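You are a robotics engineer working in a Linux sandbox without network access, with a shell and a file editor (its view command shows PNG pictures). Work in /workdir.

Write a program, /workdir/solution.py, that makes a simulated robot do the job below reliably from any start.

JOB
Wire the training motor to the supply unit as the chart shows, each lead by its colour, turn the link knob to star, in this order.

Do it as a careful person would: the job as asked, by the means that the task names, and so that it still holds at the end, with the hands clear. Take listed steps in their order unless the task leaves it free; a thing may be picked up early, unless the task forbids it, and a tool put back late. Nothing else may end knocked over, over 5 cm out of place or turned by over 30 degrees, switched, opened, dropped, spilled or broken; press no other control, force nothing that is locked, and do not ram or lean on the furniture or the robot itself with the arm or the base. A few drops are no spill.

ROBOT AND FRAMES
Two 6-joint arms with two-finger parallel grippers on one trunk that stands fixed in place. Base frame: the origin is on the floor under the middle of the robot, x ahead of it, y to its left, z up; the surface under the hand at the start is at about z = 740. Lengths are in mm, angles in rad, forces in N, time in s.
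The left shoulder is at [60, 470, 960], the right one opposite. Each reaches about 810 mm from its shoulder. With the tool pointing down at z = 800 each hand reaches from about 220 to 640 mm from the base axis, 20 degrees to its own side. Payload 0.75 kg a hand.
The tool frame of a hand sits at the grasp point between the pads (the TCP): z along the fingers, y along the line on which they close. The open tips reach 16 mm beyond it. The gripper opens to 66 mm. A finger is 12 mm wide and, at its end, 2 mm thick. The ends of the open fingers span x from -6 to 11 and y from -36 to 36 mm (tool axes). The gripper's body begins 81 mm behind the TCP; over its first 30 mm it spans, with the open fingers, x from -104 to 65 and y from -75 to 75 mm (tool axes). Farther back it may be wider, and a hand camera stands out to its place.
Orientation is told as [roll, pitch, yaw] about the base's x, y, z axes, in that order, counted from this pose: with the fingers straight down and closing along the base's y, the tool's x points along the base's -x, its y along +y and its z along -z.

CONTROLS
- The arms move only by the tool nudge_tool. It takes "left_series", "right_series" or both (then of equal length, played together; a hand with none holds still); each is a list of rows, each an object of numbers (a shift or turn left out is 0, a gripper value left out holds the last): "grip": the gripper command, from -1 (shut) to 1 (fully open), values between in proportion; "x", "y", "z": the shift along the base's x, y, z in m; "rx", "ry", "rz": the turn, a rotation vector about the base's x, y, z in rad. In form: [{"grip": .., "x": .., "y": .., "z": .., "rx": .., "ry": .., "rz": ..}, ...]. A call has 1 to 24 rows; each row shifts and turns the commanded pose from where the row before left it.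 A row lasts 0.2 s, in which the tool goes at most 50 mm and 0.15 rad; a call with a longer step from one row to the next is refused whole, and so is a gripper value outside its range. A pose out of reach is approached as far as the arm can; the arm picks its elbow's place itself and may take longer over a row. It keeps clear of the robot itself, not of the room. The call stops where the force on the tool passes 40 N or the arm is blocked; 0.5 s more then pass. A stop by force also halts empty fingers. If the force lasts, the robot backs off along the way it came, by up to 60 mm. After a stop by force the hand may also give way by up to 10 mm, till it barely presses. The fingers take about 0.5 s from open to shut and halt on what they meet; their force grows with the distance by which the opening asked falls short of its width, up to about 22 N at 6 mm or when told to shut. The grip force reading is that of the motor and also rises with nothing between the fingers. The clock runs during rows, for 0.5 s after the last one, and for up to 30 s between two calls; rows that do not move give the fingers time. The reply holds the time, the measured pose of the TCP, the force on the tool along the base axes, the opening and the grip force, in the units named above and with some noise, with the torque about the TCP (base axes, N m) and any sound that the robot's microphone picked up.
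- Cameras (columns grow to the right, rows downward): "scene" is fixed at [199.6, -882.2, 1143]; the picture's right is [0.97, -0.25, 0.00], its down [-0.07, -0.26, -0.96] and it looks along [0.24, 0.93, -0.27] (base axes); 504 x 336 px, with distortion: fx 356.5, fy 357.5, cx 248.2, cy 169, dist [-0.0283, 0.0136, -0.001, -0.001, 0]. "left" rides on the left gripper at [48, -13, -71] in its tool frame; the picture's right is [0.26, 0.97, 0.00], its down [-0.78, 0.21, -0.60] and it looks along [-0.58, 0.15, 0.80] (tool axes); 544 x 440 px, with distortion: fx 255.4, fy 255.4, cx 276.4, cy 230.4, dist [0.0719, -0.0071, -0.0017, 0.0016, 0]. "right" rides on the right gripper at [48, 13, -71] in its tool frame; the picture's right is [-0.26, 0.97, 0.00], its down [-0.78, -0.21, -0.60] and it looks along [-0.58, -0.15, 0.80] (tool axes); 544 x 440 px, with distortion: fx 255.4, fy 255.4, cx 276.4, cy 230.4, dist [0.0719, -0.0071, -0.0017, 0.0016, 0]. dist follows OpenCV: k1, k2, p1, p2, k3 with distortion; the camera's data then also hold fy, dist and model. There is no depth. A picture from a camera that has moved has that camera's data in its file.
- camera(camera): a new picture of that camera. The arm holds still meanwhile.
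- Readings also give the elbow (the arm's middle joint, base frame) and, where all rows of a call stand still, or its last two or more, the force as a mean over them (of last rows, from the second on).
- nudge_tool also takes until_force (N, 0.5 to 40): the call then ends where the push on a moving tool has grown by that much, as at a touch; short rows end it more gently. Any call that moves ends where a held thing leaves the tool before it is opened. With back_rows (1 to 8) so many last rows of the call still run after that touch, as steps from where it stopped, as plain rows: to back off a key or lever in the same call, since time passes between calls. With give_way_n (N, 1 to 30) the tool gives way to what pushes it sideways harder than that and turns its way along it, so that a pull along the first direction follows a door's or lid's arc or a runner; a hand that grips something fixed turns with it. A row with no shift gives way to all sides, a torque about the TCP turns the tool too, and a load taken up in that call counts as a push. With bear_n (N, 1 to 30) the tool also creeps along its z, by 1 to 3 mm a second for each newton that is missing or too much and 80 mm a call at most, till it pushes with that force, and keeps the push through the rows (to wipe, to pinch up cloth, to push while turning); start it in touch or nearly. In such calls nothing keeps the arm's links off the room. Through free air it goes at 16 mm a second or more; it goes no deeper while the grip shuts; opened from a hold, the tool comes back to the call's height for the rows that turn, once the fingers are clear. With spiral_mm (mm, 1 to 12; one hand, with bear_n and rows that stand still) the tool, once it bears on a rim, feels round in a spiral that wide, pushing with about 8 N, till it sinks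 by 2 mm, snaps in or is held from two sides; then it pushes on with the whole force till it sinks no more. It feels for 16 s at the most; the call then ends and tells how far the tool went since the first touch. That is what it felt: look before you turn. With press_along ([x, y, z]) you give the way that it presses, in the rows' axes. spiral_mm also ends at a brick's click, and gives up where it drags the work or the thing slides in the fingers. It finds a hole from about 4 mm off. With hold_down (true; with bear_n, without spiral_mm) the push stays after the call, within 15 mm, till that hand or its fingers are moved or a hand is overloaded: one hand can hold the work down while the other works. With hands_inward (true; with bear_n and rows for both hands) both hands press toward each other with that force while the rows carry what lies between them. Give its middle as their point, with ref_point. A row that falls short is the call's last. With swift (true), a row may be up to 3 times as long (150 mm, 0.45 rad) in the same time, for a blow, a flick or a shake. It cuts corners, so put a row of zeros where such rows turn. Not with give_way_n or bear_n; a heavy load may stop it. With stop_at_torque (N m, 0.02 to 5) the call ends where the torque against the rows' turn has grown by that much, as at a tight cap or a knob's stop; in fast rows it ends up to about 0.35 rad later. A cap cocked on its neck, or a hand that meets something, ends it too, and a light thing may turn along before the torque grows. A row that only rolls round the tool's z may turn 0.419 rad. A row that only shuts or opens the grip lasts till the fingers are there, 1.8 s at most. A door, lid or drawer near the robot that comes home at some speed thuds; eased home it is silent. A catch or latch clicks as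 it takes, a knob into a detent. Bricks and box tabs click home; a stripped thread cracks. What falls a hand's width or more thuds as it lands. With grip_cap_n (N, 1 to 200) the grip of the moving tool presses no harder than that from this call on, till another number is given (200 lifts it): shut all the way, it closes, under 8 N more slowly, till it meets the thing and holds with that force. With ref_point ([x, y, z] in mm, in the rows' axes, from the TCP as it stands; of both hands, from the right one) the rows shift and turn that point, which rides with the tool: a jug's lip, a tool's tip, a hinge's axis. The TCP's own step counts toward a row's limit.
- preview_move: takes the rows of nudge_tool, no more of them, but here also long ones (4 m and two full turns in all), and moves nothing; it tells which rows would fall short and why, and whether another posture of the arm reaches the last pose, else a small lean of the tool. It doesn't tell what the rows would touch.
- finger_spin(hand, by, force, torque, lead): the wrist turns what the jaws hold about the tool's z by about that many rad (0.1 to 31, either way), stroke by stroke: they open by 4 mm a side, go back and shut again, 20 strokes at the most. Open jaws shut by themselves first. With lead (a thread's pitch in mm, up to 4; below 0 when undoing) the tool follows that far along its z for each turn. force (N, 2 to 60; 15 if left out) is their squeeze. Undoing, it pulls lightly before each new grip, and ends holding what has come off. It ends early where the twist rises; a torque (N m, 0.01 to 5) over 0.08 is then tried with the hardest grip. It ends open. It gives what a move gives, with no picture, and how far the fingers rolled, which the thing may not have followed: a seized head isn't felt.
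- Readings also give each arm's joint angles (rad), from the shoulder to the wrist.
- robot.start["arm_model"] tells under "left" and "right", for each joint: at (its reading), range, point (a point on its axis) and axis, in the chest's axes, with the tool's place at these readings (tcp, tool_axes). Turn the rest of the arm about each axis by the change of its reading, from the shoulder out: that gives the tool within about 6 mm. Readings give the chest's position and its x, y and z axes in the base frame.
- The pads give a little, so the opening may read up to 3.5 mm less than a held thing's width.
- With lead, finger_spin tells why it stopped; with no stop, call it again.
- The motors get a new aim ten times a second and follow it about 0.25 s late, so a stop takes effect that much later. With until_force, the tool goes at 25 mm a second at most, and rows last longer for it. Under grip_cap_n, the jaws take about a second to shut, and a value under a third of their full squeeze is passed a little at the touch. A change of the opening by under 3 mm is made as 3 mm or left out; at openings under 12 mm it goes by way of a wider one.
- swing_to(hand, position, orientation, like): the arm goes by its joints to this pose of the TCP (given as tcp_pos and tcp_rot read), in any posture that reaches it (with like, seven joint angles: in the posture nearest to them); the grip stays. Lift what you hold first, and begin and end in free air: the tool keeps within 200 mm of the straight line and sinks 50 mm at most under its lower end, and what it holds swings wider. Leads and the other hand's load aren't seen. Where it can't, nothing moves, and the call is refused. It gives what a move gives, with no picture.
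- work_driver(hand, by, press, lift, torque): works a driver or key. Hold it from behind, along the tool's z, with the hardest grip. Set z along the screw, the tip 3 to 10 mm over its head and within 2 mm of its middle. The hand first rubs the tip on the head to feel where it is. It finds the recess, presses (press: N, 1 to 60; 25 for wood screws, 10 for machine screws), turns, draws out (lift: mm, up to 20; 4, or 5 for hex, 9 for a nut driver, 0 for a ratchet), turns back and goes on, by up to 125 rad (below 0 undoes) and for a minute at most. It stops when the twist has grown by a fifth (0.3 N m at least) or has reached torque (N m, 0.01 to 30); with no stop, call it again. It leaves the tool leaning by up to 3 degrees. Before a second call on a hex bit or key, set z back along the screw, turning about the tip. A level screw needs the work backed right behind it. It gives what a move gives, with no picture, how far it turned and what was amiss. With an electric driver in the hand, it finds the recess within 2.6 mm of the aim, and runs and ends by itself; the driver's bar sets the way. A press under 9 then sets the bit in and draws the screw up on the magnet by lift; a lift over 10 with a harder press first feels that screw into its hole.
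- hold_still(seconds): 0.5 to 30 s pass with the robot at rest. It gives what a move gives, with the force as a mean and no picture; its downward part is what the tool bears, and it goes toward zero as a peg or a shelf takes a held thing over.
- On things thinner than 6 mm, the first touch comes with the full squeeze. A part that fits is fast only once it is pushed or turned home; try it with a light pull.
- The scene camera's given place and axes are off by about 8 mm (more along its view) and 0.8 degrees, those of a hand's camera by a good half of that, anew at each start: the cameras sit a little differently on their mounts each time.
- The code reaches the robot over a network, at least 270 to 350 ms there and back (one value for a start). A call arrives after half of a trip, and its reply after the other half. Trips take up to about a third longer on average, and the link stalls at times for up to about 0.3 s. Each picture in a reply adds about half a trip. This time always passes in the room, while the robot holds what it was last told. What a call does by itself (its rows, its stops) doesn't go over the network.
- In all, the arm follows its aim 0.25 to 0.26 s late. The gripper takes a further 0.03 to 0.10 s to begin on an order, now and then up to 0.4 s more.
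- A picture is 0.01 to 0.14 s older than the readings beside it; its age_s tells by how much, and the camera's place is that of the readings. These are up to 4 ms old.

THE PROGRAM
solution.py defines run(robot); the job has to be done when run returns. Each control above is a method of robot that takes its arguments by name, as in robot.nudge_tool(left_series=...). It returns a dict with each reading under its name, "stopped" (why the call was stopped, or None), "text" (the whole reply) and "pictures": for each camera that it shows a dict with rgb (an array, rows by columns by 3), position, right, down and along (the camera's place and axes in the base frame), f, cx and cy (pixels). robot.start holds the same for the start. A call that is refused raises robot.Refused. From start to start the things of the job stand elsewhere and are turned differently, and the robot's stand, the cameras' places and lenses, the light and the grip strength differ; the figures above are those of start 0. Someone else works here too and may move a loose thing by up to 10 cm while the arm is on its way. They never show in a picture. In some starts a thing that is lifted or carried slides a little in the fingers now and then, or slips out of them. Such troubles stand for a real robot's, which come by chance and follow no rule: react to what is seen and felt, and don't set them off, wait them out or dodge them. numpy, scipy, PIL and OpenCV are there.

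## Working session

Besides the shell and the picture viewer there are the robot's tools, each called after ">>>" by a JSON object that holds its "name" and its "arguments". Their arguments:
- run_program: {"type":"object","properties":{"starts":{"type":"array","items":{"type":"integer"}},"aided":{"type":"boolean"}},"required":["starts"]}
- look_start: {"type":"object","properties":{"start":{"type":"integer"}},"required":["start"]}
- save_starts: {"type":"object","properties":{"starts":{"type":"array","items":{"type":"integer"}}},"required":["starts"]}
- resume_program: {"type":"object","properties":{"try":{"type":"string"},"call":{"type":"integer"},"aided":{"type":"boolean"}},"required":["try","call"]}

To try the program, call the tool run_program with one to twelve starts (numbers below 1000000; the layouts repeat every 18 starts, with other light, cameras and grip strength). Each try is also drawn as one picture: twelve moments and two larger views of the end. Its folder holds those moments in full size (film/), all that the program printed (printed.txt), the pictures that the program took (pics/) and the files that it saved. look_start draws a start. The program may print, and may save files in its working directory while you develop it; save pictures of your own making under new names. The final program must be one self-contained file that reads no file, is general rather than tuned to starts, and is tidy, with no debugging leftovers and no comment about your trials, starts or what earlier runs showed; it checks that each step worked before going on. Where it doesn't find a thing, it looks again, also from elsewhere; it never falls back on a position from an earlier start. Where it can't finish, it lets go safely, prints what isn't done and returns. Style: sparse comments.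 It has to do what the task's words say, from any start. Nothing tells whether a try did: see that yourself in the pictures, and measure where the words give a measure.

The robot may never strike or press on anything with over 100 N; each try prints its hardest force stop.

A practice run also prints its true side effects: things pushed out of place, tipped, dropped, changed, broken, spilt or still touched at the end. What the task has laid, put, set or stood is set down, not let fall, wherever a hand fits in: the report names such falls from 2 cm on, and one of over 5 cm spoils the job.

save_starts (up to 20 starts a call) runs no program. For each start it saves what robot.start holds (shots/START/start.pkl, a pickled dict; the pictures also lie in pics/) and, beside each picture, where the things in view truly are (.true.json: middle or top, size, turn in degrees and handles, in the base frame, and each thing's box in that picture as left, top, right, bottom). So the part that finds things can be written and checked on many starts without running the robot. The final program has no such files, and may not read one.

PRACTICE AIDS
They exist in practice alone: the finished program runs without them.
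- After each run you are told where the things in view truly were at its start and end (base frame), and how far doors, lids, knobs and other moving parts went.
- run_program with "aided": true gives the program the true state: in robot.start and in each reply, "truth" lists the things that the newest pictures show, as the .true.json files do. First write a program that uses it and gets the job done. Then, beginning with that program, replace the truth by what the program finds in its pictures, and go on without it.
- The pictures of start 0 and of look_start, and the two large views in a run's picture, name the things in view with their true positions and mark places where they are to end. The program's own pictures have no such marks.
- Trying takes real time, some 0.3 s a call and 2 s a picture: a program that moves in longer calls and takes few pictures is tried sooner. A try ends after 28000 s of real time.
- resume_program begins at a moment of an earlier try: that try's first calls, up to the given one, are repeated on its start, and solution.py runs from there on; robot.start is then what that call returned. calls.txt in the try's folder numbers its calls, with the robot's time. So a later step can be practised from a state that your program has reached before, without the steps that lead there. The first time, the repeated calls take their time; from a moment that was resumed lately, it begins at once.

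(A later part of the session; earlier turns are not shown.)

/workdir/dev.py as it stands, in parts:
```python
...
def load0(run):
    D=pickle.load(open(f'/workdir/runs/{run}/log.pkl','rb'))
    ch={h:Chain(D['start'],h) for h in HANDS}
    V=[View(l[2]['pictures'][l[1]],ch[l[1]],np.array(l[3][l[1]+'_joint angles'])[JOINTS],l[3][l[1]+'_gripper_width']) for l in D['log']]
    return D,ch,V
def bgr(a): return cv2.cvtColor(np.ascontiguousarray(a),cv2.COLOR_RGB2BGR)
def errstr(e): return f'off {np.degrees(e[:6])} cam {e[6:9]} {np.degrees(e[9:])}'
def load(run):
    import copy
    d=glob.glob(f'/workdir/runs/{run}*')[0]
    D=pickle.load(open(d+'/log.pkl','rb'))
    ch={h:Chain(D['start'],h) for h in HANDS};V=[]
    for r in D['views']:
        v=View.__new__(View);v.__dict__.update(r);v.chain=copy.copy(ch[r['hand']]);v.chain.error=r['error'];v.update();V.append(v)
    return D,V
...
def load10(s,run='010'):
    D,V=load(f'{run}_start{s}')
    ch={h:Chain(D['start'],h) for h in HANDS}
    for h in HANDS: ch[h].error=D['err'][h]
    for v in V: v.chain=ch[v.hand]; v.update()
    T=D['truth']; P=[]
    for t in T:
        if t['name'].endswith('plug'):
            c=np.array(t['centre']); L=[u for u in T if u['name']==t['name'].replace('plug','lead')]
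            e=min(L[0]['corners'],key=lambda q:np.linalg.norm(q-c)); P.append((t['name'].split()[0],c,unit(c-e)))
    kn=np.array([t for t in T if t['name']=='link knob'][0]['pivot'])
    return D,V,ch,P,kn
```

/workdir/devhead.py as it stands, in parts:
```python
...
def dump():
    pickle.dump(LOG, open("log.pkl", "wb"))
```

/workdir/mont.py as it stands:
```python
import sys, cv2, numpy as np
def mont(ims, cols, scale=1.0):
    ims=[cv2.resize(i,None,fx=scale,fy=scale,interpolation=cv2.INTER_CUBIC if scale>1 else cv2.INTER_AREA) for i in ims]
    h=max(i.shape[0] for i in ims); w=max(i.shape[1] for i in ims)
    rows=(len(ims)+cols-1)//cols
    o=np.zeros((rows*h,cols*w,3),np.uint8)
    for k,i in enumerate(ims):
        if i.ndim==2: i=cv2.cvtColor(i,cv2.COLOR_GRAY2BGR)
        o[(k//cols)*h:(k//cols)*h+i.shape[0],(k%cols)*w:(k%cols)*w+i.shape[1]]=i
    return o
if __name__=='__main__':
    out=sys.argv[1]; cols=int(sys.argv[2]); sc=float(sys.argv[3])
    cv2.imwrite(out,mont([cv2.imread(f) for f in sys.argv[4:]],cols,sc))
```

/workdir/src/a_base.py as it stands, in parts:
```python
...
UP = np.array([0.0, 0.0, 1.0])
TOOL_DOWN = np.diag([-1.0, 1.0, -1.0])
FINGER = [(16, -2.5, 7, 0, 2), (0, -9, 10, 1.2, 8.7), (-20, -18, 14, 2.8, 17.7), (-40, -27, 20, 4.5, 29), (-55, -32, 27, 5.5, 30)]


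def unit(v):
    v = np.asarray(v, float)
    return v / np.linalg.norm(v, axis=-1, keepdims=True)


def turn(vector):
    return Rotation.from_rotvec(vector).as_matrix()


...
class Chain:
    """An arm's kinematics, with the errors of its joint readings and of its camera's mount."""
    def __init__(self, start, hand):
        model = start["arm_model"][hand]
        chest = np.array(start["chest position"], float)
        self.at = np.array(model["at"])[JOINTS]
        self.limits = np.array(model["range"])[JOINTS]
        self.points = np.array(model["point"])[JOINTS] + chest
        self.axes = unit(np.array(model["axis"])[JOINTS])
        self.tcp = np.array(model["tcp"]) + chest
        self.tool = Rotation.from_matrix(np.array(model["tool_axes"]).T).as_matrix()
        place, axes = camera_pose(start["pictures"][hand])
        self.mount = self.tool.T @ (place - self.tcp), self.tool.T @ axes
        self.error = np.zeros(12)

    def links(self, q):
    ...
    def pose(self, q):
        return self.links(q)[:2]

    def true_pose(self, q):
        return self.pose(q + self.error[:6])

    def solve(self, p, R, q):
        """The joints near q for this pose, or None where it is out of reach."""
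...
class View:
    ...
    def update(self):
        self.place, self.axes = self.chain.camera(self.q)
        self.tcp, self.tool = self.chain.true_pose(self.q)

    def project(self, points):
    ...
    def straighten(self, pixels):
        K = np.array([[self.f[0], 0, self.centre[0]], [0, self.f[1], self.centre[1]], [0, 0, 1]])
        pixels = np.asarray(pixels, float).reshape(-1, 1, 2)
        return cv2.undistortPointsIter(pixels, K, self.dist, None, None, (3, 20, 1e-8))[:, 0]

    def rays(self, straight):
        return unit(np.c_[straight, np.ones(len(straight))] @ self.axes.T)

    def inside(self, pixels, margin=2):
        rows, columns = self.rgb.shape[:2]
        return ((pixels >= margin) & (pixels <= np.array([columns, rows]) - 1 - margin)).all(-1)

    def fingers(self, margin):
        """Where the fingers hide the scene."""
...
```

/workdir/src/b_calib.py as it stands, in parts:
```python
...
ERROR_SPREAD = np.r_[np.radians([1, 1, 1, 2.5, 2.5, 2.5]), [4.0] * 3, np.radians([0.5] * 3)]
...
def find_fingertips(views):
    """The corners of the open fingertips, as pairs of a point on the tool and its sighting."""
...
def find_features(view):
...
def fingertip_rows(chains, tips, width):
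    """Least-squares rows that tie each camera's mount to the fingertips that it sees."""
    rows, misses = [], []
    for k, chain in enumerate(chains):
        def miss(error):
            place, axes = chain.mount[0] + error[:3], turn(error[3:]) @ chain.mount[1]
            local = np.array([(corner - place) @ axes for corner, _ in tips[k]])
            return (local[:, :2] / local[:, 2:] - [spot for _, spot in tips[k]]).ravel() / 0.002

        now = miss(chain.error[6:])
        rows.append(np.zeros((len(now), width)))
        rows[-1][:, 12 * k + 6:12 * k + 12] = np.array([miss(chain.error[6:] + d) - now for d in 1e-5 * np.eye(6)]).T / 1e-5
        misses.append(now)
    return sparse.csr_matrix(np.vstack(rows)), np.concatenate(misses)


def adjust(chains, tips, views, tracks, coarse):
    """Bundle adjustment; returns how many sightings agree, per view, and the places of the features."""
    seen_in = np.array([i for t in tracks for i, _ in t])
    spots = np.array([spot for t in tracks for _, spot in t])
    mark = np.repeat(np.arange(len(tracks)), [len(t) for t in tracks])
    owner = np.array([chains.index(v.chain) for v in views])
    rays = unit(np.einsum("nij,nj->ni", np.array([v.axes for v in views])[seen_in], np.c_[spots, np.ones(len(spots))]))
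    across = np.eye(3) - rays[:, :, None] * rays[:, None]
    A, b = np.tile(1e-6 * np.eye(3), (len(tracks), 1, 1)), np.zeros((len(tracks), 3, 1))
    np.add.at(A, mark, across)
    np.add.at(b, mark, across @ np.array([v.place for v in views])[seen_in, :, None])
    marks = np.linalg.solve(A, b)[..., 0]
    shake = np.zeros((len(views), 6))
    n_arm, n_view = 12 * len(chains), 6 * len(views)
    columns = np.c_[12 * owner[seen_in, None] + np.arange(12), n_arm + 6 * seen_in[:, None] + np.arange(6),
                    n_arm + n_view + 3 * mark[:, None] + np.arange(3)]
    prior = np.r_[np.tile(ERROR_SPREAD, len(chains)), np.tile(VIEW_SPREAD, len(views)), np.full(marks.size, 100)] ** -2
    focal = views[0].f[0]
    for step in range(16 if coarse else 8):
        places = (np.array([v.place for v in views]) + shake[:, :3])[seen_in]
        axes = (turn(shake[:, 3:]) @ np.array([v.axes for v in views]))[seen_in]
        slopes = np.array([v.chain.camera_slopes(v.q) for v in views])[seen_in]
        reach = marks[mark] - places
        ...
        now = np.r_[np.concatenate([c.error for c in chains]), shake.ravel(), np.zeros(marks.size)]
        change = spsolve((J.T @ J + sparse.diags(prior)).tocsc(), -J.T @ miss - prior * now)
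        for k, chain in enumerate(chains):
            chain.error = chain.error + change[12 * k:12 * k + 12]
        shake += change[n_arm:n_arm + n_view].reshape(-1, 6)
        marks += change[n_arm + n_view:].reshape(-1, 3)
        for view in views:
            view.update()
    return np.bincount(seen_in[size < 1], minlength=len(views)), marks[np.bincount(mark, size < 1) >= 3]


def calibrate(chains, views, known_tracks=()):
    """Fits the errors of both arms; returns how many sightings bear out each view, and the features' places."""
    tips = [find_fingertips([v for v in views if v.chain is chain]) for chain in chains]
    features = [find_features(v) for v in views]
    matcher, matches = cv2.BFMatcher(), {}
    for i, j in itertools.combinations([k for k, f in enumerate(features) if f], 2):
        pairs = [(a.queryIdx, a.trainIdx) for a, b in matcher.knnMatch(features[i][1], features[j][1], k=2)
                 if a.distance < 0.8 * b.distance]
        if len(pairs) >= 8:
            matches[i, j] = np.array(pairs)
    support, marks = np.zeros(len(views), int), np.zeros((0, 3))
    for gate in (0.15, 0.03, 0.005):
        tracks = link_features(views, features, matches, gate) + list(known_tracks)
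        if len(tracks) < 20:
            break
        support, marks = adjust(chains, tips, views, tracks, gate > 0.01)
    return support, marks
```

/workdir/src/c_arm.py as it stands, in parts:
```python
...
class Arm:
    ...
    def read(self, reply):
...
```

View /workdir/v/a.png

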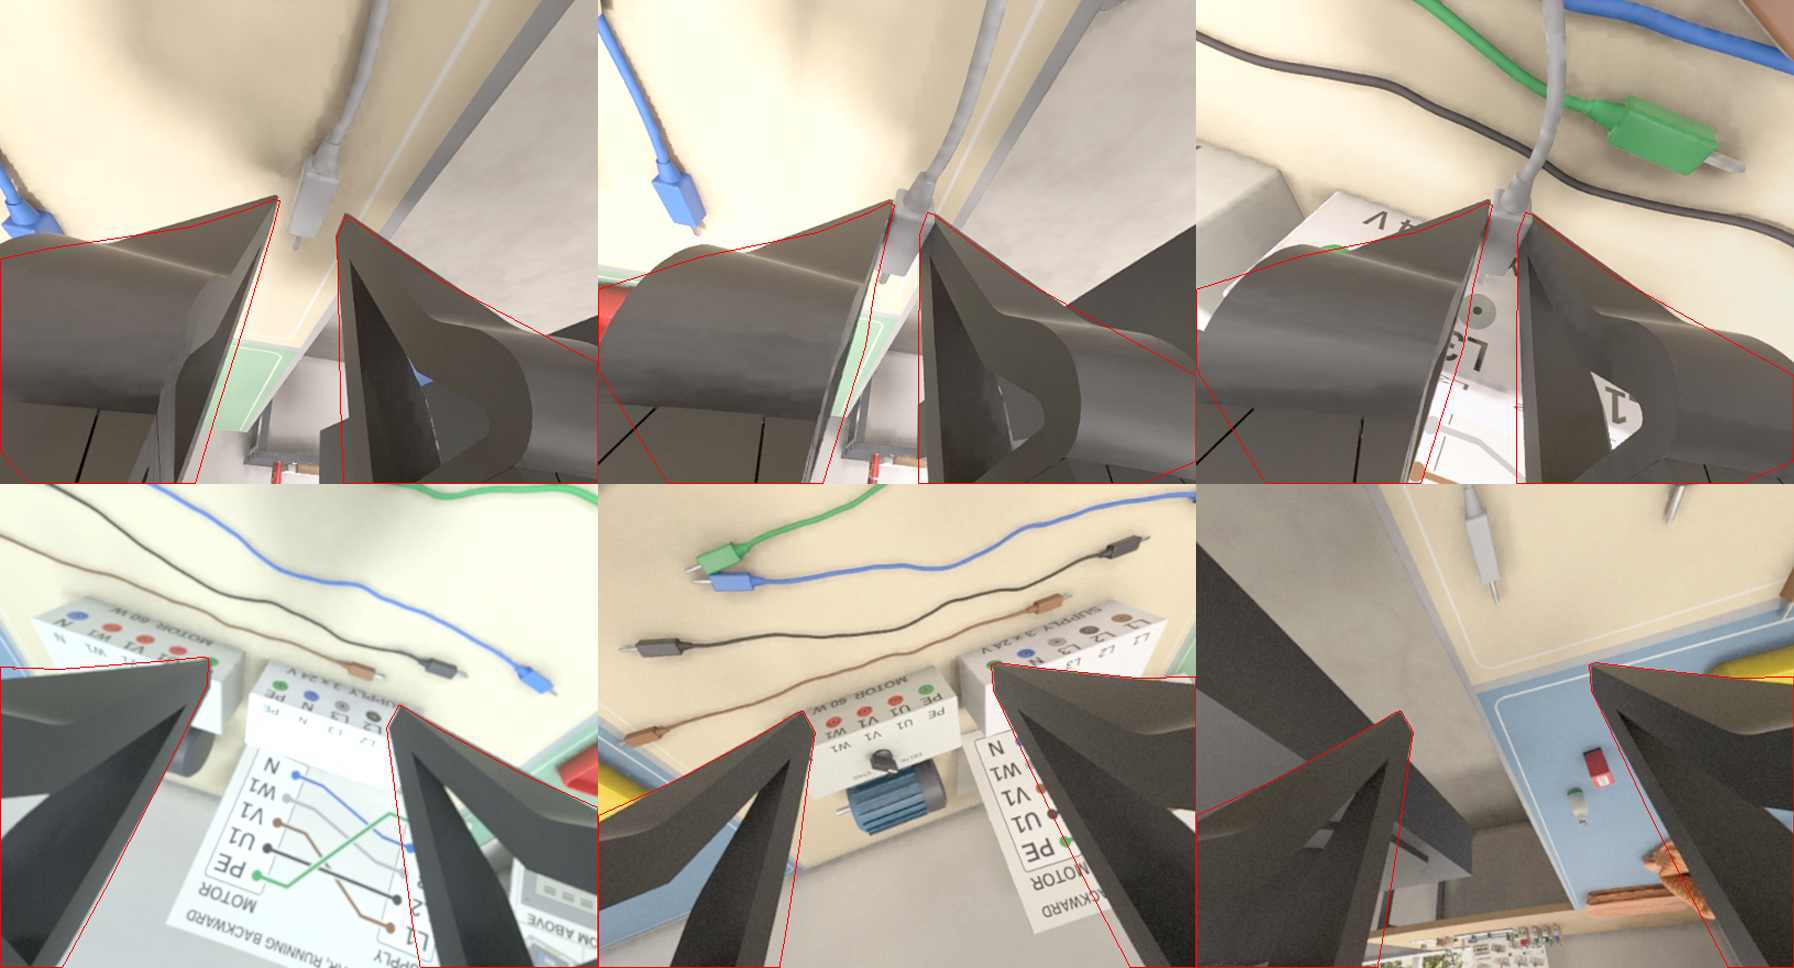

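```bash
cd /workdir; python - <<'E'
s=open('/workdir/src/a_base.py').read()
s=s.replace('''FINGER = [(16, -2.5, 7, 0, 2), (0, -9, 10, 1.2, 8.7), (-20, -18, 14, 2.8, 17.7), (-40, -27, 20, 4.5, 29), (-55, -32, 27, 5.5, 30)]
''','''# A finger's cross-sections: z, least and greatest x, inner and outer y beyond half the opening.
FINGER = [(16, -2.5, 7, 0.3, 2.3), (0, -9, 10, 2.0, 8.7), (-20, -18, 14, 4.0, 17.7), (-38, -26, 22, 5.5, 29),
          (-68, -34, 27, 5.5, 30)]
''',1)
s=s.replace('''    def rays(self, straight):''','''    def sample(self, image, points):
        pixels = self.project(points).astype(np.float32)
        flat = pixels.reshape(-1, pixels.shape[-2], 2)
        values = cv2.remap(image, flat[..., 0], flat[..., 1], cv2.INTER_LINEAR)
        return values.reshape(pixels.shape[:-1] + image.shape[2:])

    def rays(self, straight):''',1)
s=s.replace('''    def inside(self, pixels, margin=2):
        rows, columns = self.rgb.shape[:2]
        return ((pixels >= margin) & (pixels <= np.array([columns, rows]) - 1 - margin)).all(-1)

''','''    def shows(self, points, margin=3):
        """Which of the points are in the picture and clear of the fingers."""
        free = np.pad(~self.fingers(margin)[2:-2, 2:-2], 2).astype(np.float32)
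        return self.sample(free, points) > 0.99

''',1)
open('/workdir/src/a_base.py','w').write(s)
s=open('/workdir/src/b_calib.py').read()
s=s.replace('''    features = [find_features(v) for v in views]
''','''    rows, miss = fingertip_rows(chains, tips, 12 * len(chains))
    change = spsolve((rows.T @ rows + sparse.diags(np.tile(ERROR_SPREAD, len(chains)) ** -2)).tocsc(), -rows.T @ miss)
    apply_errors(chains, views, change)
    features = [find_features(v) for v in views]
''',1)
s=s.replace('''        for k, chain in enumerate(chains):
            chain.error = chain.error + change[12 * k:12 * k + 12]
        shake += change[n_arm:n_arm + n_view].reshape(-1, 6)
        marks += change[n_arm + n_view:].reshape(-1, 3)
        for view in views:
            view.update()
''','''        apply_errors(chains, views, change)
        shake += change[n_arm:n_arm + n_view].reshape(-1, 6)
        marks += change[n_arm + n_view:].reshape(-1, 3)
''',1)
s=s.replace('''def adjust(''','''def apply_errors(chains, views, change):
    for k, chain in enumerate(chains):
        chain.error = chain.error + change[12 * k:12 * k + 12]
    for view in views:
        view.update()


def adjust(''',1)
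open('/workdir/src/b_calib.py','w').write(s)
E
cat > src/d_see.py <<'E'


# Colours: judged against the bench mat, since each camera has its own cast and exposure.

COLOURS = ("brown", "black", "grey", "blue", "green")


def ramp(value, low, high):
    return np.clip((value - low) / (high - low), 0, 1)


def mat_tint(views):
    """The mat's red and blue over its green, as this camera sees them."""
    spots = np.array([[x, y, BENCH] for x in range(290, 470, 10) for y in range(-330, 330, 10)], float)
    seen = np.concatenate([v.sample(v.rgb, spots)[v.shows(spots)] for v in views]) + 2.0
    seen = np.log(seen[seen.max(1) <= max(240, np.percentile(seen.max(1), 10))])
    return np.median(seen[:, ::2] - seen[:, 1:2], axis=0)


def colour_maps(view):
    """For each colour, how well each pixel has it, from 0 to 1."""
    rgb = cv2.GaussianBlur(view.rgb.astype(np.float32), (0, 0), 0.7)
    log = np.log(rgb + 6)
    red, blue = (log[..., 2 * k] - log[..., 1] - np.float32(view.chain.tint[k]) for k in (0, 1))
    burnt = ramp(rgb.max(2), 238, 252)
    mat = ((np.abs(red) < 0.07) & (np.abs(blue) < 0.08) & (rgb[..., 1] > 70)) | (burnt > 0.5)
    usual = np.median(log[..., 1][mat]) if mat.sum() > 2000 else np.log(200.0)
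    near = [cv2.GaussianBlur(a.astype(np.float32), (0, 0), 18) for a in (log[..., 1] * mat, mat)]
    light = log[..., 1] - (near[0] + 0.05 * np.float32(usual)) / (near[1] + 0.05)
    maps = {"blue": ramp(blue - red, 0.42, 0.75) * ramp(blue, 0.2, 0.4),
            "green": ramp(-red, 0.17, 0.4) * ramp(blue, 0.25, 0.1),
            "brown": ramp(red, 0.06, 0.17) * ramp(-light, 0.1, 0.3),
            "red": ramp(red, 0.3, 0.5)}
    plain = 1 - np.max([maps[c] for c in ("blue", "green", "brown")], axis=0)
    neutral = ramp(blue - red, 0.05, 0.21)
    maps["black"] = plain * ramp(-light + 0.25 * neutral, 0.72, 0.95)
    maps["grey"] = plain * neutral * (1 - maps["black"]) * (1 - burnt)
    maps["mat"] = 1 - np.max([maps[c] for c in COLOURS], axis=0)
    return maps


# The two units: each has a row of five sockets with coloured rings on its front.

RING_RADIUS, SOCKET_PITCH, SOCKET_HEIGHT = 10.0, 40.0, 48.0
UNIT_SIZE = np.array([87.0, 216.0, 80.0])
RINGS = {"supply": (None, None, None, "blue", "green"), "motor": ("green", "red", "red", "red", "blue")}


class Solid:
    """A box that the hands must keep clear of."""

    def __init__(self, centre, axes, size):
        self.centre, self.axes, self.half = centre, axes, np.asarray(size) / 2

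    def distance(self, points):
        out = np.abs((points - self.centre) @ self.axes) - self.half
        return np.linalg.norm(np.maximum(out, 0), axis=-1) + np.minimum(out.max(-1), 0)

    def hides(self, view, points):
        eye = (view.place - self.centre) @ self.axes
        ray = (points - view.place) @ self.axes + 1e-9
        a, b = (-self.half - eye) / ray, (self.half - eye) / ray
        enter, leave = np.minimum(a, b).max(-1), np.maximum(a, b).min(-1)
        return (enter < leave) & (enter < 1) & (leave > 0)


class Unit:
    def __init__(self, name, middle, yaw):
        self.name, self.middle, self.yaw = name, np.array(middle, float), yaw

    @property
    def axes(self):
        """Inward, to the left, up."""
        return turn(self.yaw * UP)

    @property
    def sockets(self):
        return self.middle - SOCKET_PITCH * np.arange(-2, 3)[:, None] * self.axes[:, 1]

    def solid(self, margin=0.0):
        offset = [UNIT_SIZE[0] / 2, 0, UNIT_SIZE[2] / 2 - SOCKET_HEIGHT]
        return Solid(self.middle + self.axes @ offset, self.axes, UNIT_SIZE + 2 * margin)


def nearest_point(places, rays):
    across = np.eye(3) - rays[:, :, None] * rays[:, None]
    return np.linalg.solve(across.sum(0) + 1e-9 * np.eye(3), np.einsum("nij,nj->i", across, places))


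def ring_blobs(view):
    """Coloured ellipses, each with the ray to it and the distance at which it has a ring's size."""
    maps, hidden, found = colour_maps(view), view.fingers(2), []
    for colour in ("green", "blue", "red"):
        mask = ((maps[colour] > 0.5) & ~hidden).astype(np.uint8)
        for outline in cv2.findContours(mask, cv2.RETR_EXTERNAL, cv2.CHAIN_APPROX_NONE)[0]:
            if not 16 < len(outline) < 250:
                continue
            rays = view.rays(view.straighten(outline))
            ray = unit(rays.mean(0))
            spread = np.linalg.svd(rays - rays.mean(0), full_matrices=False)
            flat = spread[0][:, :2] * np.sqrt(len(rays) / 2)
            if np.linalg.norm(flat, axis=1).std() < 0.075 and spread[1][1] > 0.35 * spread[1][0]:
                radius = spread[1][0] * np.sqrt(2 / len(rays)) + 0.3 / view.f[0]
                found.append((colour, view.place, ray, RING_RADIUS / radius))
    return found


def find_units(views):
    """The units whose rings the views agree on."""
    blobs = [b for v in views for b in ring_blobs(v)]
    if len(blobs) < 8:
        return {}
    colours, places, rays, ranges = (np.array(a) for a in zip(*blobs))

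    def agree(point, colour, within):
        reach = point - places
        ahead = np.sum(reach * rays, 1)
        off = np.linalg.norm(reach - ahead[:, None] * rays, axis=1)
        return (colours == colour) & (off < within) & (np.abs(ahead / ranges - 1) < 0.25)

    rings = {"green": [], "blue": [], "red": []}
    for i, j in itertools.combinations(range(len(blobs)), 2):
        if colours[i] == colours[j] and rays[i] @ rays[j] < 0.98:
            point = nearest_point(places[[i, j]], rays[[i, j]])
            backers = agree(point, colours[i], 3.0)
            if backers[i] and backers[j] and abs(point[2] - BENCH - SOCKET_HEIGHT) < 30:
                point = nearest_point(places[backers], rays[backers])
                if all(np.linalg.norm(point - other) > 2 for other in rings[colours[i]]):
                    rings[colours[i]].append(point)
    units = {}
    for name, row in RINGS.items():
        best = 4
        for (i, first), (j, second) in itertools.combinations([r for r in enumerate(row) if r[1]], 2):
            for a, b in itertools.product(rings[first], rings[second]):
                step = (a - b) / (j - i)
                if abs(np.linalg.norm(step) - SOCKET_PITCH) > 3 or step[1] < 25 or abs(step[2]) > 3:
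                    continue
                trial = Unit(name, a + (i - 2) * step, np.arctan2(-step[0], step[1]))
                votes = sum(agree(s, c, 3.0).sum() for s, c in zip(trial.sockets, row) if c)
                if votes > best:
                    units[name], best = trial, votes
    return units


def sight_ring(view, socket, axes, within=3.5, hidden=None):
    """Where a ring's rim is centred on the plane of its face, or None where it is not plain to see."""
    toward = socket - view.place
    pixel = np.linalg.norm(toward) / view.f[0]
    if unit(toward) @ axes[:, 0] < 0.3 or pixel > 1.5:
        return None
    angles, radii = np.arange(48) * np.pi / 24, np.arange(-4, 4.01, 0.25)
    spokes = np.c_[np.cos(angles), np.sin(angles)]
    image = np.sqrt(cv2.GaussianBlur(view.rgb.astype(np.float32), (0, 0), 0.6))
    shift = np.zeros(2)
    for reach in (within, 1.5):
        points = socket + (shift + spokes[:, None] * (RING_RADIUS + radii)[:, None]) @ axes[:, 1:].T
        shown = view.shows(points) & (True if hidden is None else ~hidden(points))
        slope = np.gradient(ndimage.gaussian_filter1d(view.sample(image, points), 1.5, axis=1), axis=1)
        strength = np.maximum(slope.sum(2), 0) * ndimage.binary_erosion(shown, np.ones((1, 7)))
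        grid = np.arange(-reach, reach + 0.01, 0.25)
        moves = np.array(list(itertools.product(grid, grid)))
        index = np.clip(np.round((moves @ spokes.T + 4) * 4).astype(int), 0, len(radii) - 1)
        move = moves[np.sqrt(strength[np.arange(48), index]).sum(1).argmax()]
        window = np.abs(radii - (spokes @ move)[:, None]) < 1.3
        weight = (strength * window) ** 3
        edge = (weight @ radii) / (weight.sum(1) + 1e-12)
        peak = (strength * window).max(1)
        use = (peak > max(0.12, 0.3 * np.percentile(peak, 85))) & (shown | ~window).all(1)
        for _ in range(2):
            if use.sum() < 16 or np.linalg.eigvalsh(spokes[use].T @ spokes[use])[0] < 4:
                return None
            move = np.linalg.lstsq(spokes[use], edge[use], rcond=None)[0]
            use &= np.abs(edge - spokes @ move) < 0.5
        shift = shift + move
    return socket + axes[:, 1:] @ shift if use.sum() >= 16 else None


def ring_tracks(units, views):
    """For each socket of each unit, its sightings."""
    tracks = {}
    for box in units.values():
        for k, socket in enumerate(box.sockets):
            seen = [(i, sight_ring(v, socket, box.axes)) for i, v in enumerate(views)]
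            tracks[box.name, k] = [(i, views[i].straighten(views[i].project(p))[0]) for i, p in seen if p is not None]
    return tracks


def fit_unit(box, views, tracks):
    """Sets the unit where its rings were sighted; returns how many sightings agree."""
    sightings = [(k, views[i], spot) for k in range(5) for i, spot in tracks[box.name, k]]
    if len(sightings) < 6:
        return 0

    def miss(x):
        sockets = Unit(box.name, x[:3], x[3] / 100).sockets
        local = np.array([(sockets[k] - v.place) @ v.axes for k, v, _ in sightings])
        return (local[:, :2] - local[:, 2:] * [spot for _, _, spot in sightings]).ravel()

    fit = least_squares(miss, np.r_[box.middle, 100 * box.yaw], loss="cauchy", f_scale=0.5)
    box.middle, box.yaw = fit.x[:3], fit.x[3] / 100
    return int((np.linalg.norm(fit.fun.reshape(-1, 2), axis=1) < 1).sum())
E
sed -i 's/^UP = np.array.*/&\nBENCH = 740.0/; s/        self.error = np.zeros(12)/&\n        self.tint = np.zeros(2)/' src/a_base.py
cat > t16.py <<'E'
exec(open('dev.py').read())
for s in map(int,sys.argv[1:]):
    D,V,ch,P,kn=load10(s); t=time.time()
    chains=list(ch.values())
    for c in chains: c.error=np.zeros(12)
    for v in V: v.update()
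    S=[v for v in V if v.tag=='survey']
    sup,marks=calibrate(chains,S); t1=time.time()
    for c in chains: c.tint=mat_tint([v for v in S if v.chain is c])
    U=find_units(S); t2=time.time()
    tru={'supply':np.array([kn[0]-55,kn[1]+250,788]),'motor':np.array([kn[0]-55,kn[1],788])}
    print(s,[(n,U[n].middle-tru[n],np.degrees(U[n].yaw).round(2)) for n in U])
    S=[v for v in V if v.tag in('survey','aimed')]
    for v in S: v.update()
    for it in range(2):
        tr=ring_tracks(U,S)
        if it: sup,marks=calibrate(chains,S,[t for t in tr.values() if len(t)>2])
        n=[fit_unit(b,S,tr) for b in U.values()]
        print('   ',n,[len(t) for t in tr.values()],[(n,U[n].middle-tru[n],np.degrees(U[n].yaw).round(2)) for n in U])
    for v in V: v.update()
    tp=[np.round((fingertip_rows([c],[find_fingertips([v for v in S if v.chain is c])],12)[1])*.51,1) for c in chains]
    print('    tips',tp,'t',round(t1-t,1),round(t2-t1,1),round(time.time()-t2,1))
    pickle.dump(dict(err={h:ch[h].error for h in ch},tint={h:ch[h].tint for h in ch},U={n:(U[n].middle,U[n].yaw) for n in U},marks=marks),open(f'runs/010_start{s}/cal.pkl','wb'))
E
python t16.py 0 1 2 3 > v/o1.txt 2>&1 & python t16.py 4 5 6 7 8 > v/o2.txt 2>&1; wait; cat v/o1.txt v/o2.txt
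```

```text
0 [('supply', array([-0.65, -1.67,  1.58]), np.float64(0.94)), ('motor', array([ 0.18, -1.95, -0.18]), np.float64(0.37))]
    [43, 41] [8, 9, 10, 8, 9, 10, 8, 8, 8, 9] [('supply', array([ 0.04, -2.06,  0.97]), np.float64(-0.23)), ('motor', array([-0.63, -1.78,  0.5 ]), np.float64(-0.27))]
    [44, 42] [8, 9, 10, 8, 9, 10, 8, 8, 7, 9] [('supply', array([ 0.17, -1.22,  1.35]), np.float64(-0.12)), ('motor', array([-0.3 , -0.96,  0.92]), np.float64(-0.16))]
    tips [array([ 0.3,  0.4, -0.3,  0.5]), array([ 0.1, -0.4, -0.2, -0.1])] t 4.5 0.7 11.7
1 [('supply', array([ 8.19, -3.98, -3.01]), np.float64(-0.42)), ('motor', array([ 4.6 , -4.33, -0.61]), np.float64(-1.61))]
    [40, 40] [7, 9, 7, 10, 9, 8, 8, 10, 10, 8] [('supply', array([ 7.39, -4.11, -2.68]), np.float64(-0.21)), ('motor', array([ 5.56, -4.29, -1.75]), np.float64(-0.39))]
    [42, 45] [7, 9, 7, 10, 10, 8, 8, 10, 10, 9] [('supply', array([ 7.03, -3.73, -2.21]), np.float64(-0.2)), ('motor', array([ 5.86, -3.63, -1.53]), np.float64(-0.18))]
    tips [array([ 0.6,  0.3, -1.2,  0.1]), array([-1.5,  0.9, -1. ,  0.5])] t 5.2 0.7 13.0
2 [('supply', array([ 7.3 , -2.34,  2.45]), np.float64(-0.42)), ('motor', array([ 4.88, -1.91,  2.27]), np.float64(-0.76))]
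    [47, 32] [9, 10, 9, 10, 10, 9, 8, 8, 7, 6] [('supply', array([ 6.8 , -2.72,  2.03]), np.float64(-0.15)), ('motor', array([ 5.59, -1.89,  2.32]), np.float64(-0.21))]
    [44, 37] [9, 10, 9, 10, 10, 9, 9, 8, 7, 6] [('supply', array([ 6.54, -3.1 ,  2.76]), np.float64(-0.22)), ('motor', array([ 5.04, -2.31,  3.23]), np.float64(-0.27))]
    tips [array([-1.5,  0. , -2.3,  0. ]), array([-0.4,  0.3,  0.7, -0.1])] t 4.9 0.7 12.8
3 [('motor', array([ 7.49, -3.67,  1.34]), np.float64(-0.65))]
    [38] [4, 5, 10, 10, 9] [('motor', array([ 7.98, -3.45,  0.51]), np.float64(-0.07))]
    [38] [4, 5, 10, 10, 9] [('motor', array([ 7.58, -3.7 ,  0.94]), np.float64(-0.08))]
    tips [array([ 0.3, -0.2, -0.7, -0.3]), array([-0.8,  0.5, -0.8,  0.4])] t 4.7 0.6 12.2
4 [('supply', array([ 1.05, -5.1 ,  0.67]), np.float64(-0.51)), ('motor', array([-1.35, -4.23, -0.38]), np.float64(-1.58))]
    [51, 42] [9, 12, 11, 10, 11, 9, 9, 10, 8, 7] [('supply', array([ 1.24, -5.55,  0.44]), np.float64(-0.68)), ('motor', array([-1.63, -4.24, -0.16]), np.float64(-0.91))]
    [53, 43] [9, 12, 11, 10, 11, 9, 9, 10, 8, 7] [('supply', array([ 0.45, -4.89,  0.28]), np.float64(-0.7)), ('motor', array([-2.7 , -4.07, -0.14]), np.float64(-0.88))]
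    tips [array([-0.5, -0.3, -1.5, -0.5]), array([ 0.1,  0.5, -0.1,  0.4])] t 5.1 0.7 15.3
5 [('motor', array([ 8.16, -1.34,  0.68]), np.float64(-0.51))]
    [40] [9, 9, 10, 8, 4] [('motor', array([ 8.  , -1.53,  0.53]), np.float64(-0.46))]
    [40] [9, 9, 10, 8, 4] [('motor', array([ 7.38, -1.85,  0.84]), np.float64(-0.47))]
    tips [array([ 0.2, -0.1, -1.4, -0.2]), array([-0.3,  0.3, -0.2,  0.3])] t 4.3 0.6 11.5
6 [('supply', array([ 4.39,  2.4 , -2.37]), np.float64(0.22)), ('motor', array([ 6.36,  2.5 , -4.37]), np.float64(1.11))]
    [44, 35] [7, 9, 9, 11, 10, 9, 7, 8, 8, 9] [('supply', array([ 4.04,  2.26, -2.84]), np.float64(0.3)), ('motor', array([ 5.86,  2.85, -3.17]), np.float64(0.23))]
    [45, 40] [7, 9, 9, 11, 10, 9, 7, 8, 8, 9] [('supply', array([ 3.27,  1.6 , -1.51]), np.float64(0.3)), ('motor', array([ 4.85,  2.28, -1.53]), np.float64(0.34))]
    tips [array([-0.9, -0.3, -1.4, -0.4]), array([-1.2,  1. ,  0.4,  0.3])] t 4.4 0.7 12.2
7 [('supply', array([10.63, -1.71,  3.61]), np.float64(0.61)), ('motor', array([11.38, -0.48,  2.73]), np.float64(0.75))]
    [45, 40] [8, 10, 9, 9, 10, 10, 7, 8, 8, 8] [('supply', array([10.71, -1.28,  3.45]), np.float64(-0.01)), ('motor', array([10.37, -0.5 ,  3.86]), np.float64(-0.12))]
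    [45, 40] [8, 10, 9, 9, 10, 10, 7, 8, 8, 8] [('supply', array([10.59, -1.09,  3.7 ]), np.float64(0.0)), ('motor', array([10.32, -0.41,  4.15]), np.float64(-0.03))]
    tips [array([ 0.3,  0.2, -1.2, -0.6]), array([-0.3, -0. ,  0.1, -0. ])] t 4.9 0.7 12.7
8 [('supply', array([6.05, 3.54, 1.2 ]), np.float64(0.42)), ('motor', array([ 8.38,  1.1 , -0.78]), np.float64(0.39))]
    [43, 42] [9, 10, 8, 10, 9, 8, 7, 8, 11, 10] [('supply', array([5.35, 2.94, 1.55]), np.float64(0.05)), ('motor', array([6.59, 2.03, 0.46]), np.float64(0.03))]
    [46, 43] [9, 10, 8, 10, 9, 8, 7, 9, 11, 10] [('supply', array([5.76, 2.65, 2.27]), np.float64(-0.01)), ('motor', array([6.76, 1.96, 1.11]), np.float64(-0.05))]
    tips [array([ 0.7, -0.1, -0.1, -0.4]), array([-1.9,  1.3, -1. ,  1. ])] t 4.8 0.7 13.3
```

```bash
cd /workdir; cat >> dev.py <<'E'
def loadc(s,run='010'):
    D,V,ch,P,kn=load10(s,run); C=pickle.load(open(f'/workdir/runs/{run}_start{s}/cal.pkl','rb'))
    for h in ch: ch[h].error=C['err'][h]; ch[h].tint=C['tint'][h]
    for v in V: v.update()
    return D,V,ch,P,kn,{n:Unit(n,*a) for n,a in C['U'].items()},C['marks']
def dots(im,v,X,col=(0,0,255),r=2,sc=1):
    for p in v.project(np.array(X,float).reshape(-1,3)): cv2.circle(im,tuple(np.round(((p+.5)*sc-.5)*8).astype(int)),r*8,col,-1,cv2.LINE_AA,3)
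E
cat > t17.py <<'E'
exec(open('dev.py').read())
D,V,ch,P,kn,U,M=loadc(7)
print(D['start']['chest position'],D['start']['chest axes'],[errstr(c.error) for c in ch.values()])
ims=[]
for i in (2,22,27,13,33,35):
    v=V[i];im=bgr(v.rgb)
    for n,c,d in P: dots(im,v,[c+d*t+[0,0,.5] for t in(-24,8,24)])
    dots(im,v,[kn,kn+[0,0,21]],(0,255,0))
    for b in U.values():
        dots(im,v,b.sockets,(255,0,255),1); so=b.solid(); dots(im,v,so.centre+(np.array(list(itertools.product((-1,1),repeat=3)))*so.half)@so.axes.T,(0,255,255))
    ims.append(im)
cv2.imwrite('v/a.png',mont(ims,3,1.15))
E
python t17.py
```

```text
[-0.1, 0.1, 959.9] [[1.0, 0.0, 0.0], [0.0, 1.0, 0.0], [0.0, 0.0, 1.0]] ['off [-0.54 -0.57 -0.07  1.77 -1.32 -0.69] cam [ 1.65  0.92 -1.64] [ 0.5  -0.33  0.42]', 'off [-1.43 -0.93  0.51  3.71 -1.79 -2.31] cam [ 1.27 -0.57  0.09] [-0.69  0.16 -0.21]']
```

View /workdir/v/a.png

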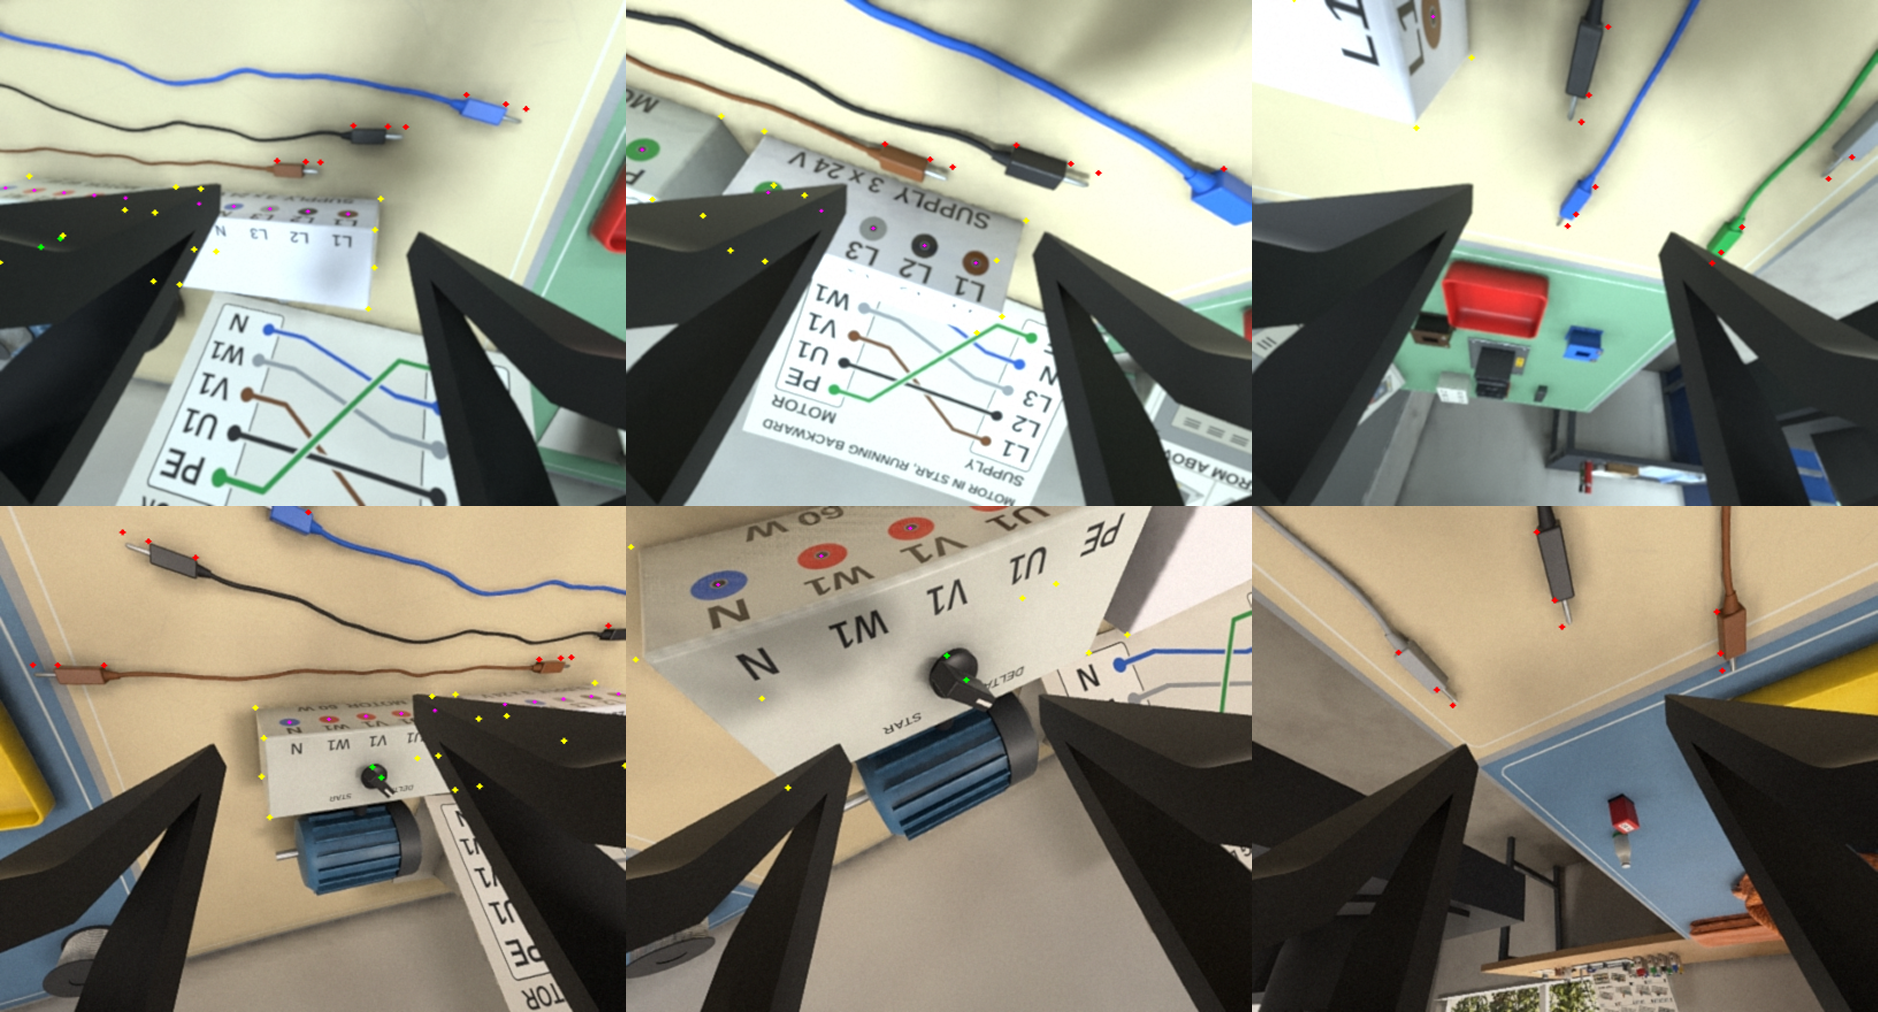

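```bash
cd /workdir; cat > t18.py <<'E'
exec(open('dev.py').read())
import re
src=open('src/b_calib.py').read()
NX=6; N=12+NX
src=src.replace('12 * k + 12]',f'12 * k + {N}]').replace('12 * k + 6:12 * k + %d]'%N,'12 * k + 6:12 * k + 12]').replace('12 * ',f'{N} * ').replace('np.arange(12)',f'np.arange({N})').replace(', 21)',f', {N+9})').replace('error[6:]','error[6:12]')
src=src.replace('return np.bincount(seen_in[size < 1]','global COST; COST=(np.log1p((size/.5)**2).mean(),shake.std(0)*[1,1,1,57,57,57],len(size))\n    return np.bincount(seen_in[size < 1]')
exec(src)
def tau(c,q):
    p,R,P,A=c.links(q); ms=[(1.0,P[2],2),(0.5,P[3],3),(0.6,P[4],4),(0.8,p-110*R[:,2],6)]
    return np.array([sum(m*9.81*np.cross((x-P[j])/1e3,-UP)@A[j] for m,x,n in ms if n>j) for j in range(6)])
def dq(c,q): return c.error[:6]+c.error[12:]*tau(c,q)
Chain.true_pose=lambda c,q: c.pose(q+dq(c,q))
def camera(c,q):
    p,R=c.true_pose(q); return p+R@(c.mount[0]+c.error[6:9]),R@turn(c.error[9:12])@c.mount[1]
Chain.camera=camera
def slopes(c,q):
    _,R,P,A=c.links(q+dq(c,q)); pl,z=c.camera(q)[0],np.zeros((3,3))
    J=np.block([[np.cross(A,pl-P).T,R,z],[A.T,z,R]]); return np.c_[J,J[:,:6]*tau(c,q)]
Chain.camera_slopes=slopes
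E0=ERROR_SPREAD
def one(name,chains,S,kn):
  global ERROR_SPREAD
  for sp in (1e-7,0.01):
    ERROR_SPREAD=np.r_[E0,np.full(6,sp)]
    for c in chains: c.error=np.zeros(N)
    for v in S: v.update()
    sup,marks=calibrate(chains,S)
    for c in chains: c.tint=mat_tint([v for v in S if v.chain is c])
    U=find_units(S); tr=ring_tracks(U,S); [fit_unit(b,S,tr) for b in U.values()]
    tru={'supply':np.array([kn[0]-55,kn[1]+250,788]),'motor':np.array([kn[0]-55,kn[1],788])}
    print(name,sp,round(COST[0],3),COST[1],COST[2],[U[n].middle-tru[n] for n in U],*[c.error[12:]*1e3 for c in chains] if sp>1e-3 else [],flush=True)
for s in sys.argv[1:]:
    if '_' in s:
        D,ch,V=load0(s); kn=[t for t in json.load(open(f'shots/{s.split("start")[1]}/pics/000_scene.true.json'))['things'] if t['name']=='link knob'][0]['pivot']
        one(s,list(ch.values()),[v for v in V if v.opening>60][::2],kn); continue
    D,V,ch,P,kn=load10(int(s)); one(s,list(ch.values()),V,kn)
E
python t18.py 7 1 2 004_start0 > v/o1.txt 2>&1 & python t18.py 8 6 4 004_start11 > v/o2.txt 2>&1; wait; cat v/o1.txt v/o2.txt
```

```text
Traceback (most recent call last):
  File "/workdir/t18.py", line 36, in <module>
    D,V,ch,P,kn=load10(int(s)); one(s,list(ch.values()),V,kn)
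                ~~~~~~^^^^^^^^
  File "<string>", line 23, in load10
  File "<string>", line 18, in load
  File "/workdir/src/a_base.py", line 124, in update
    self.place, self.axes = self.chain.camera(self.q)
                            ~~~~~~~~~~~~~~~~~^^^^^^^^
  File "/workdir/t18.py", line 14, in camera
    p,R=c.true_pose(q); return p+R@(c.mount[0]+c.error[6:9]),R@turn(c.error[9:12])@c.mount[1]
        ~~~~~~~~~~~^^^
  File "/workdir/t18.py", line 12, in <lambda>
    Chain.true_pose=lambda c,q: c.pose(q+dq(c,q))
                                         ~~^^^^^
  File "/workdir/t18.py", line 11, in dq
    def dq(c,q): return c.error[:6]+c.error[12:]*tau(c,q)
                                    ~~~~~~~~~~~~^~~~~~~~~
ValueError: operands could not be broadcast together with shapes (0,) (6,) 
Traceback (most recent call last):
  File "/workdir/t18.py", line 36, in <module>
    D,V,ch,P,kn=load10(int(s)); one(s,list(ch.values()),V,kn)
                ~~~~~~^^^^^^^^
  File "<string>", line 23, in load10
  File "<string>", line 18, in load
  File "/workdir/src/a_base.py", line 124, in update
    self.place, self.axes = self.chain.camera(self.q)
                            ~~~~~~~~~~~~~~~~~^^^^^^^^
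  File "/workdir/t18.py", line 14, in camera
    p,R=c.true_pose(q); return p+R@(c.mount[0]+c.error[6:9]),R@turn(c.error[9:12])@c.mount[1]
        ~~~~~~~~~~~^^^
  File "/workdir/t18.py", line 12, in <lambda>
    Chain.true_pose=lambda c,q: c.pose(q+dq(c,q))
                                         ~~^^^^^
  File "/workdir/t18.py", line 11, in dq
    def dq(c,q): return c.error[:6]+c.error[12:]*tau(c,q)
                                    ~~~~~~~~~~~~^~~~~~~~~
ValueError: operands could not be broadcast together with shapes (0,) (6,) 
```

```bash
cd /workdir; sed -i 's/^def dq(c,q): .*/def dq(c,q): return c.error[:6]+(c.error[12:]*tau(c,q) if len(c.error)>12 else 0)/' t18.py; export OMP_NUM_THREADS=1; python t18.py 7 1 2 004_start0 > v/o1.txt 2>&1 & python t18.py 8 6 4 004_start11 > v/o2.txt 2>&1; wait; cat v/o1.txt v/o2.txt
```

```text
7 1e-07 0.649 [0.05 0.05 0.04 0.02 0.02 0.02] 4339 [array([10.63, -1.15,  3.41]), array([10.24, -0.33,  3.8 ])]
7 0.01 0.666 [0.05 0.04 0.04 0.02 0.02 0.01] 4344 [array([ 9.89, -1.21,  4.17]), array([ 9.68, -0.27,  4.49])] [ 0.    0.22  0.33 -1.97 -4.68  0.01] [ 0.    0.08  0.27  0.47 -1.22 -0.01]
1 1e-07 0.5 [0.09 0.07 0.07 0.03 0.03 0.03] 4433 [array([ 6.83, -3.34, -1.8 ]), array([ 5.6 , -3.26, -1.19])]
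1 0.01 0.516 [0.08 0.06 0.06 0.02 0.02 0.02] 4428 [array([ 6.63, -3.27, -1.55]), array([ 5.46, -3.13, -1.01])] [ 0.    0.16  0.07 -4.39 -6.94  0.08] [ 0.   -0.42  0.96 -0.7   1.85 -0.03]
2 1e-07 0.483 [0.08 0.07 0.07 0.02 0.03 0.02] 3958 [array([ 6.56, -2.96,  2.63]), array([ 5.08, -2.19,  2.93])]
2 0.01 0.471 [0.08 0.06 0.07 0.02 0.02 0.02] 3954 [array([ 5.66, -2.9 ,  3.39]), array([ 4.29, -2.01,  3.66])] [ 0.    0.42  0.33 -1.34 -2.18 -0.  ] [ 0.    0.36  0.12  1.56 -1.33 -0.01]
004_start0 1e-07 0.55 [0.05 0.07 0.06 0.02 0.02 0.02] 2757 [array([ 0.68, -0.92, -0.55]), array([ 0.08, -1.04, -0.85])]
004_start0 0.01 0.548 [0.05 0.06 0.06 0.01 0.02 0.01] 2749 [array([ 0.54, -1.1 ,  0.35]), array([-0.33, -1.19,  0.14])] [ 0.    0.11 -0.39 -3.36 -2.08 -0.02] [ 0.    0.23 -0.48 -2.99 -3.61 -0.  ]
8 1e-07 0.523 [0.11 0.08 0.07 0.03 0.03 0.03] 5099 [array([5.79, 2.98, 2.22]), array([6.88, 2.23, 1.08])]
8 0.01 0.512 [0.09 0.07 0.06 0.03 0.03 0.03] 5111 [array([6.35, 3.86, 2.26]), array([7.63, 2.84, 0.84])] [ 0.    0.23 -0.83 -2.17  0.84  0.01] [ 0.   -0.41 -0.71 -7.12 -4.11 -0.06]
6 1e-07 0.685 [0.09 0.07 0.07 0.02 0.02 0.02] 3812 [array([ 3.37,  1.61, -2.14]), array([ 4.73,  2.25, -2.24])]
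6 0.01 0.664 [0.08 0.07 0.06 0.02 0.02 0.02] 3806 [array([ 2.44,  2.02, -1.56]), array([ 3.99,  2.91, -1.85])] [ 0.    0.46  0.34 -0.68 -2.25  0.02] [ 0.   -0.3   1.13 -1.4  -0.82 -0.01]
4 1e-07 0.544 [0.08 0.08 0.08 0.02 0.03 0.02] 3754 [array([ 0.78, -5.03, -0.06]), array([-2.27, -4.19, -0.57])]
4 0.01 0.557 [0.08 0.06 0.06 0.02 0.02 0.02] 3820 [array([-0.34, -4.24,  1.33]), array([-3.07, -3.44,  0.6 ])] [ 0.    0.8  -0.02 -2.73 -1.96 -0.01] [ 0.    0.08  0.27 -4.9  -5.67 -0.  ]
004_start11 1e-07 0.615 [0.07 0.1  0.08 0.03 0.02 0.03] 3219 [array([-8.33,  9.57, -0.79]), array([-3.7 ,  9.65, -0.7 ])]
004_start11 0.01 0.615 [0.06 0.09 0.08 0.02 0.03 0.02] 3212 [array([-8.9 ,  9.14,  0.18]), array([-4.45,  9.25,  0.5 ])] [ 0.    0.02  0.33 -1.55 -5.75  0.03] [ 0.    0.27 -0.01  0.99  1.55 -0.  ]
```

```bash
cd /workdir; cat > t19.py <<'E'
exec(open('dev.py').read())
ims=[]
for s in (3,5):
    D,V,ch,P,kn,U,M=loadc(s)
    for i in (6,7,8,9,17,19):
        v=V[i]; m=colour_maps(v); im=bgr(v.rgb)
        for c,col in dict(green=(0,255,0),blue=(255,0,0),red=(0,0,255),black=(80,0,80),grey=(255,255,0)).items(): im[m[c]>.5]=col
        for c,pl,ray,r in ring_blobs(v): cv2.circle(im,tuple(v.project(pl+ray*r).astype(int)),14,(0,255,255),1)
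        ims.append(im[:330])
cv2.imwrite('v/a.png',mont(ims,4,.9))
for s in (0,1,2,4,6,7,8):
    D,V,ch,P,kn,U,M=loadc(s); b=U['supply']; L=(M-b.middle)@b.axes; L=L[(L[:,2]>40)&(np.abs(L[:,1])<140)&(L[:,0]>90)&(L[:,0]<260)]
    f=least_squares(lambda x:L[:,0]-x[0]-x[1]*L[:,1]-x[2]*L[:,2],[120,0,.4],loss='cauchy'); ok=np.abs(f.fun)<2
    print(s,len(L),ok.sum(),f.x,L[ok].min(0),L[ok].max(0))
E
python t19.py
```

```text
0 74 73 [193.71  -0.05   0.57] [212.62 -87.13  43.59] [259.67 126.9  116.34]
1 129 123 [174.22  -0.1    0.59] [188.21 -89.56  41.86] [259.63 120.47 143.43]
2 86 83 [189.27  -0.04   0.57] [210.32 -80.93  42.05] [259.47 119.6  119.6 ]
4 107 104 [163.2   -0.02   0.58] [ 187.82 -138.     43.14] [259.07 139.02 169.04]
6 124 119 [173.89   0.06   0.59] [194.01 -92.78  42.57] [259.72 114.21 148.24]
7 116 109 [186.3    0.1    0.57] [ 202.65 -102.94   45.71] [259.87 107.92 145.35]
8 104 96 [169.78  -0.14   0.58] [ 188.81 -135.17   43.63] [259.76 135.06 141.  ]
```

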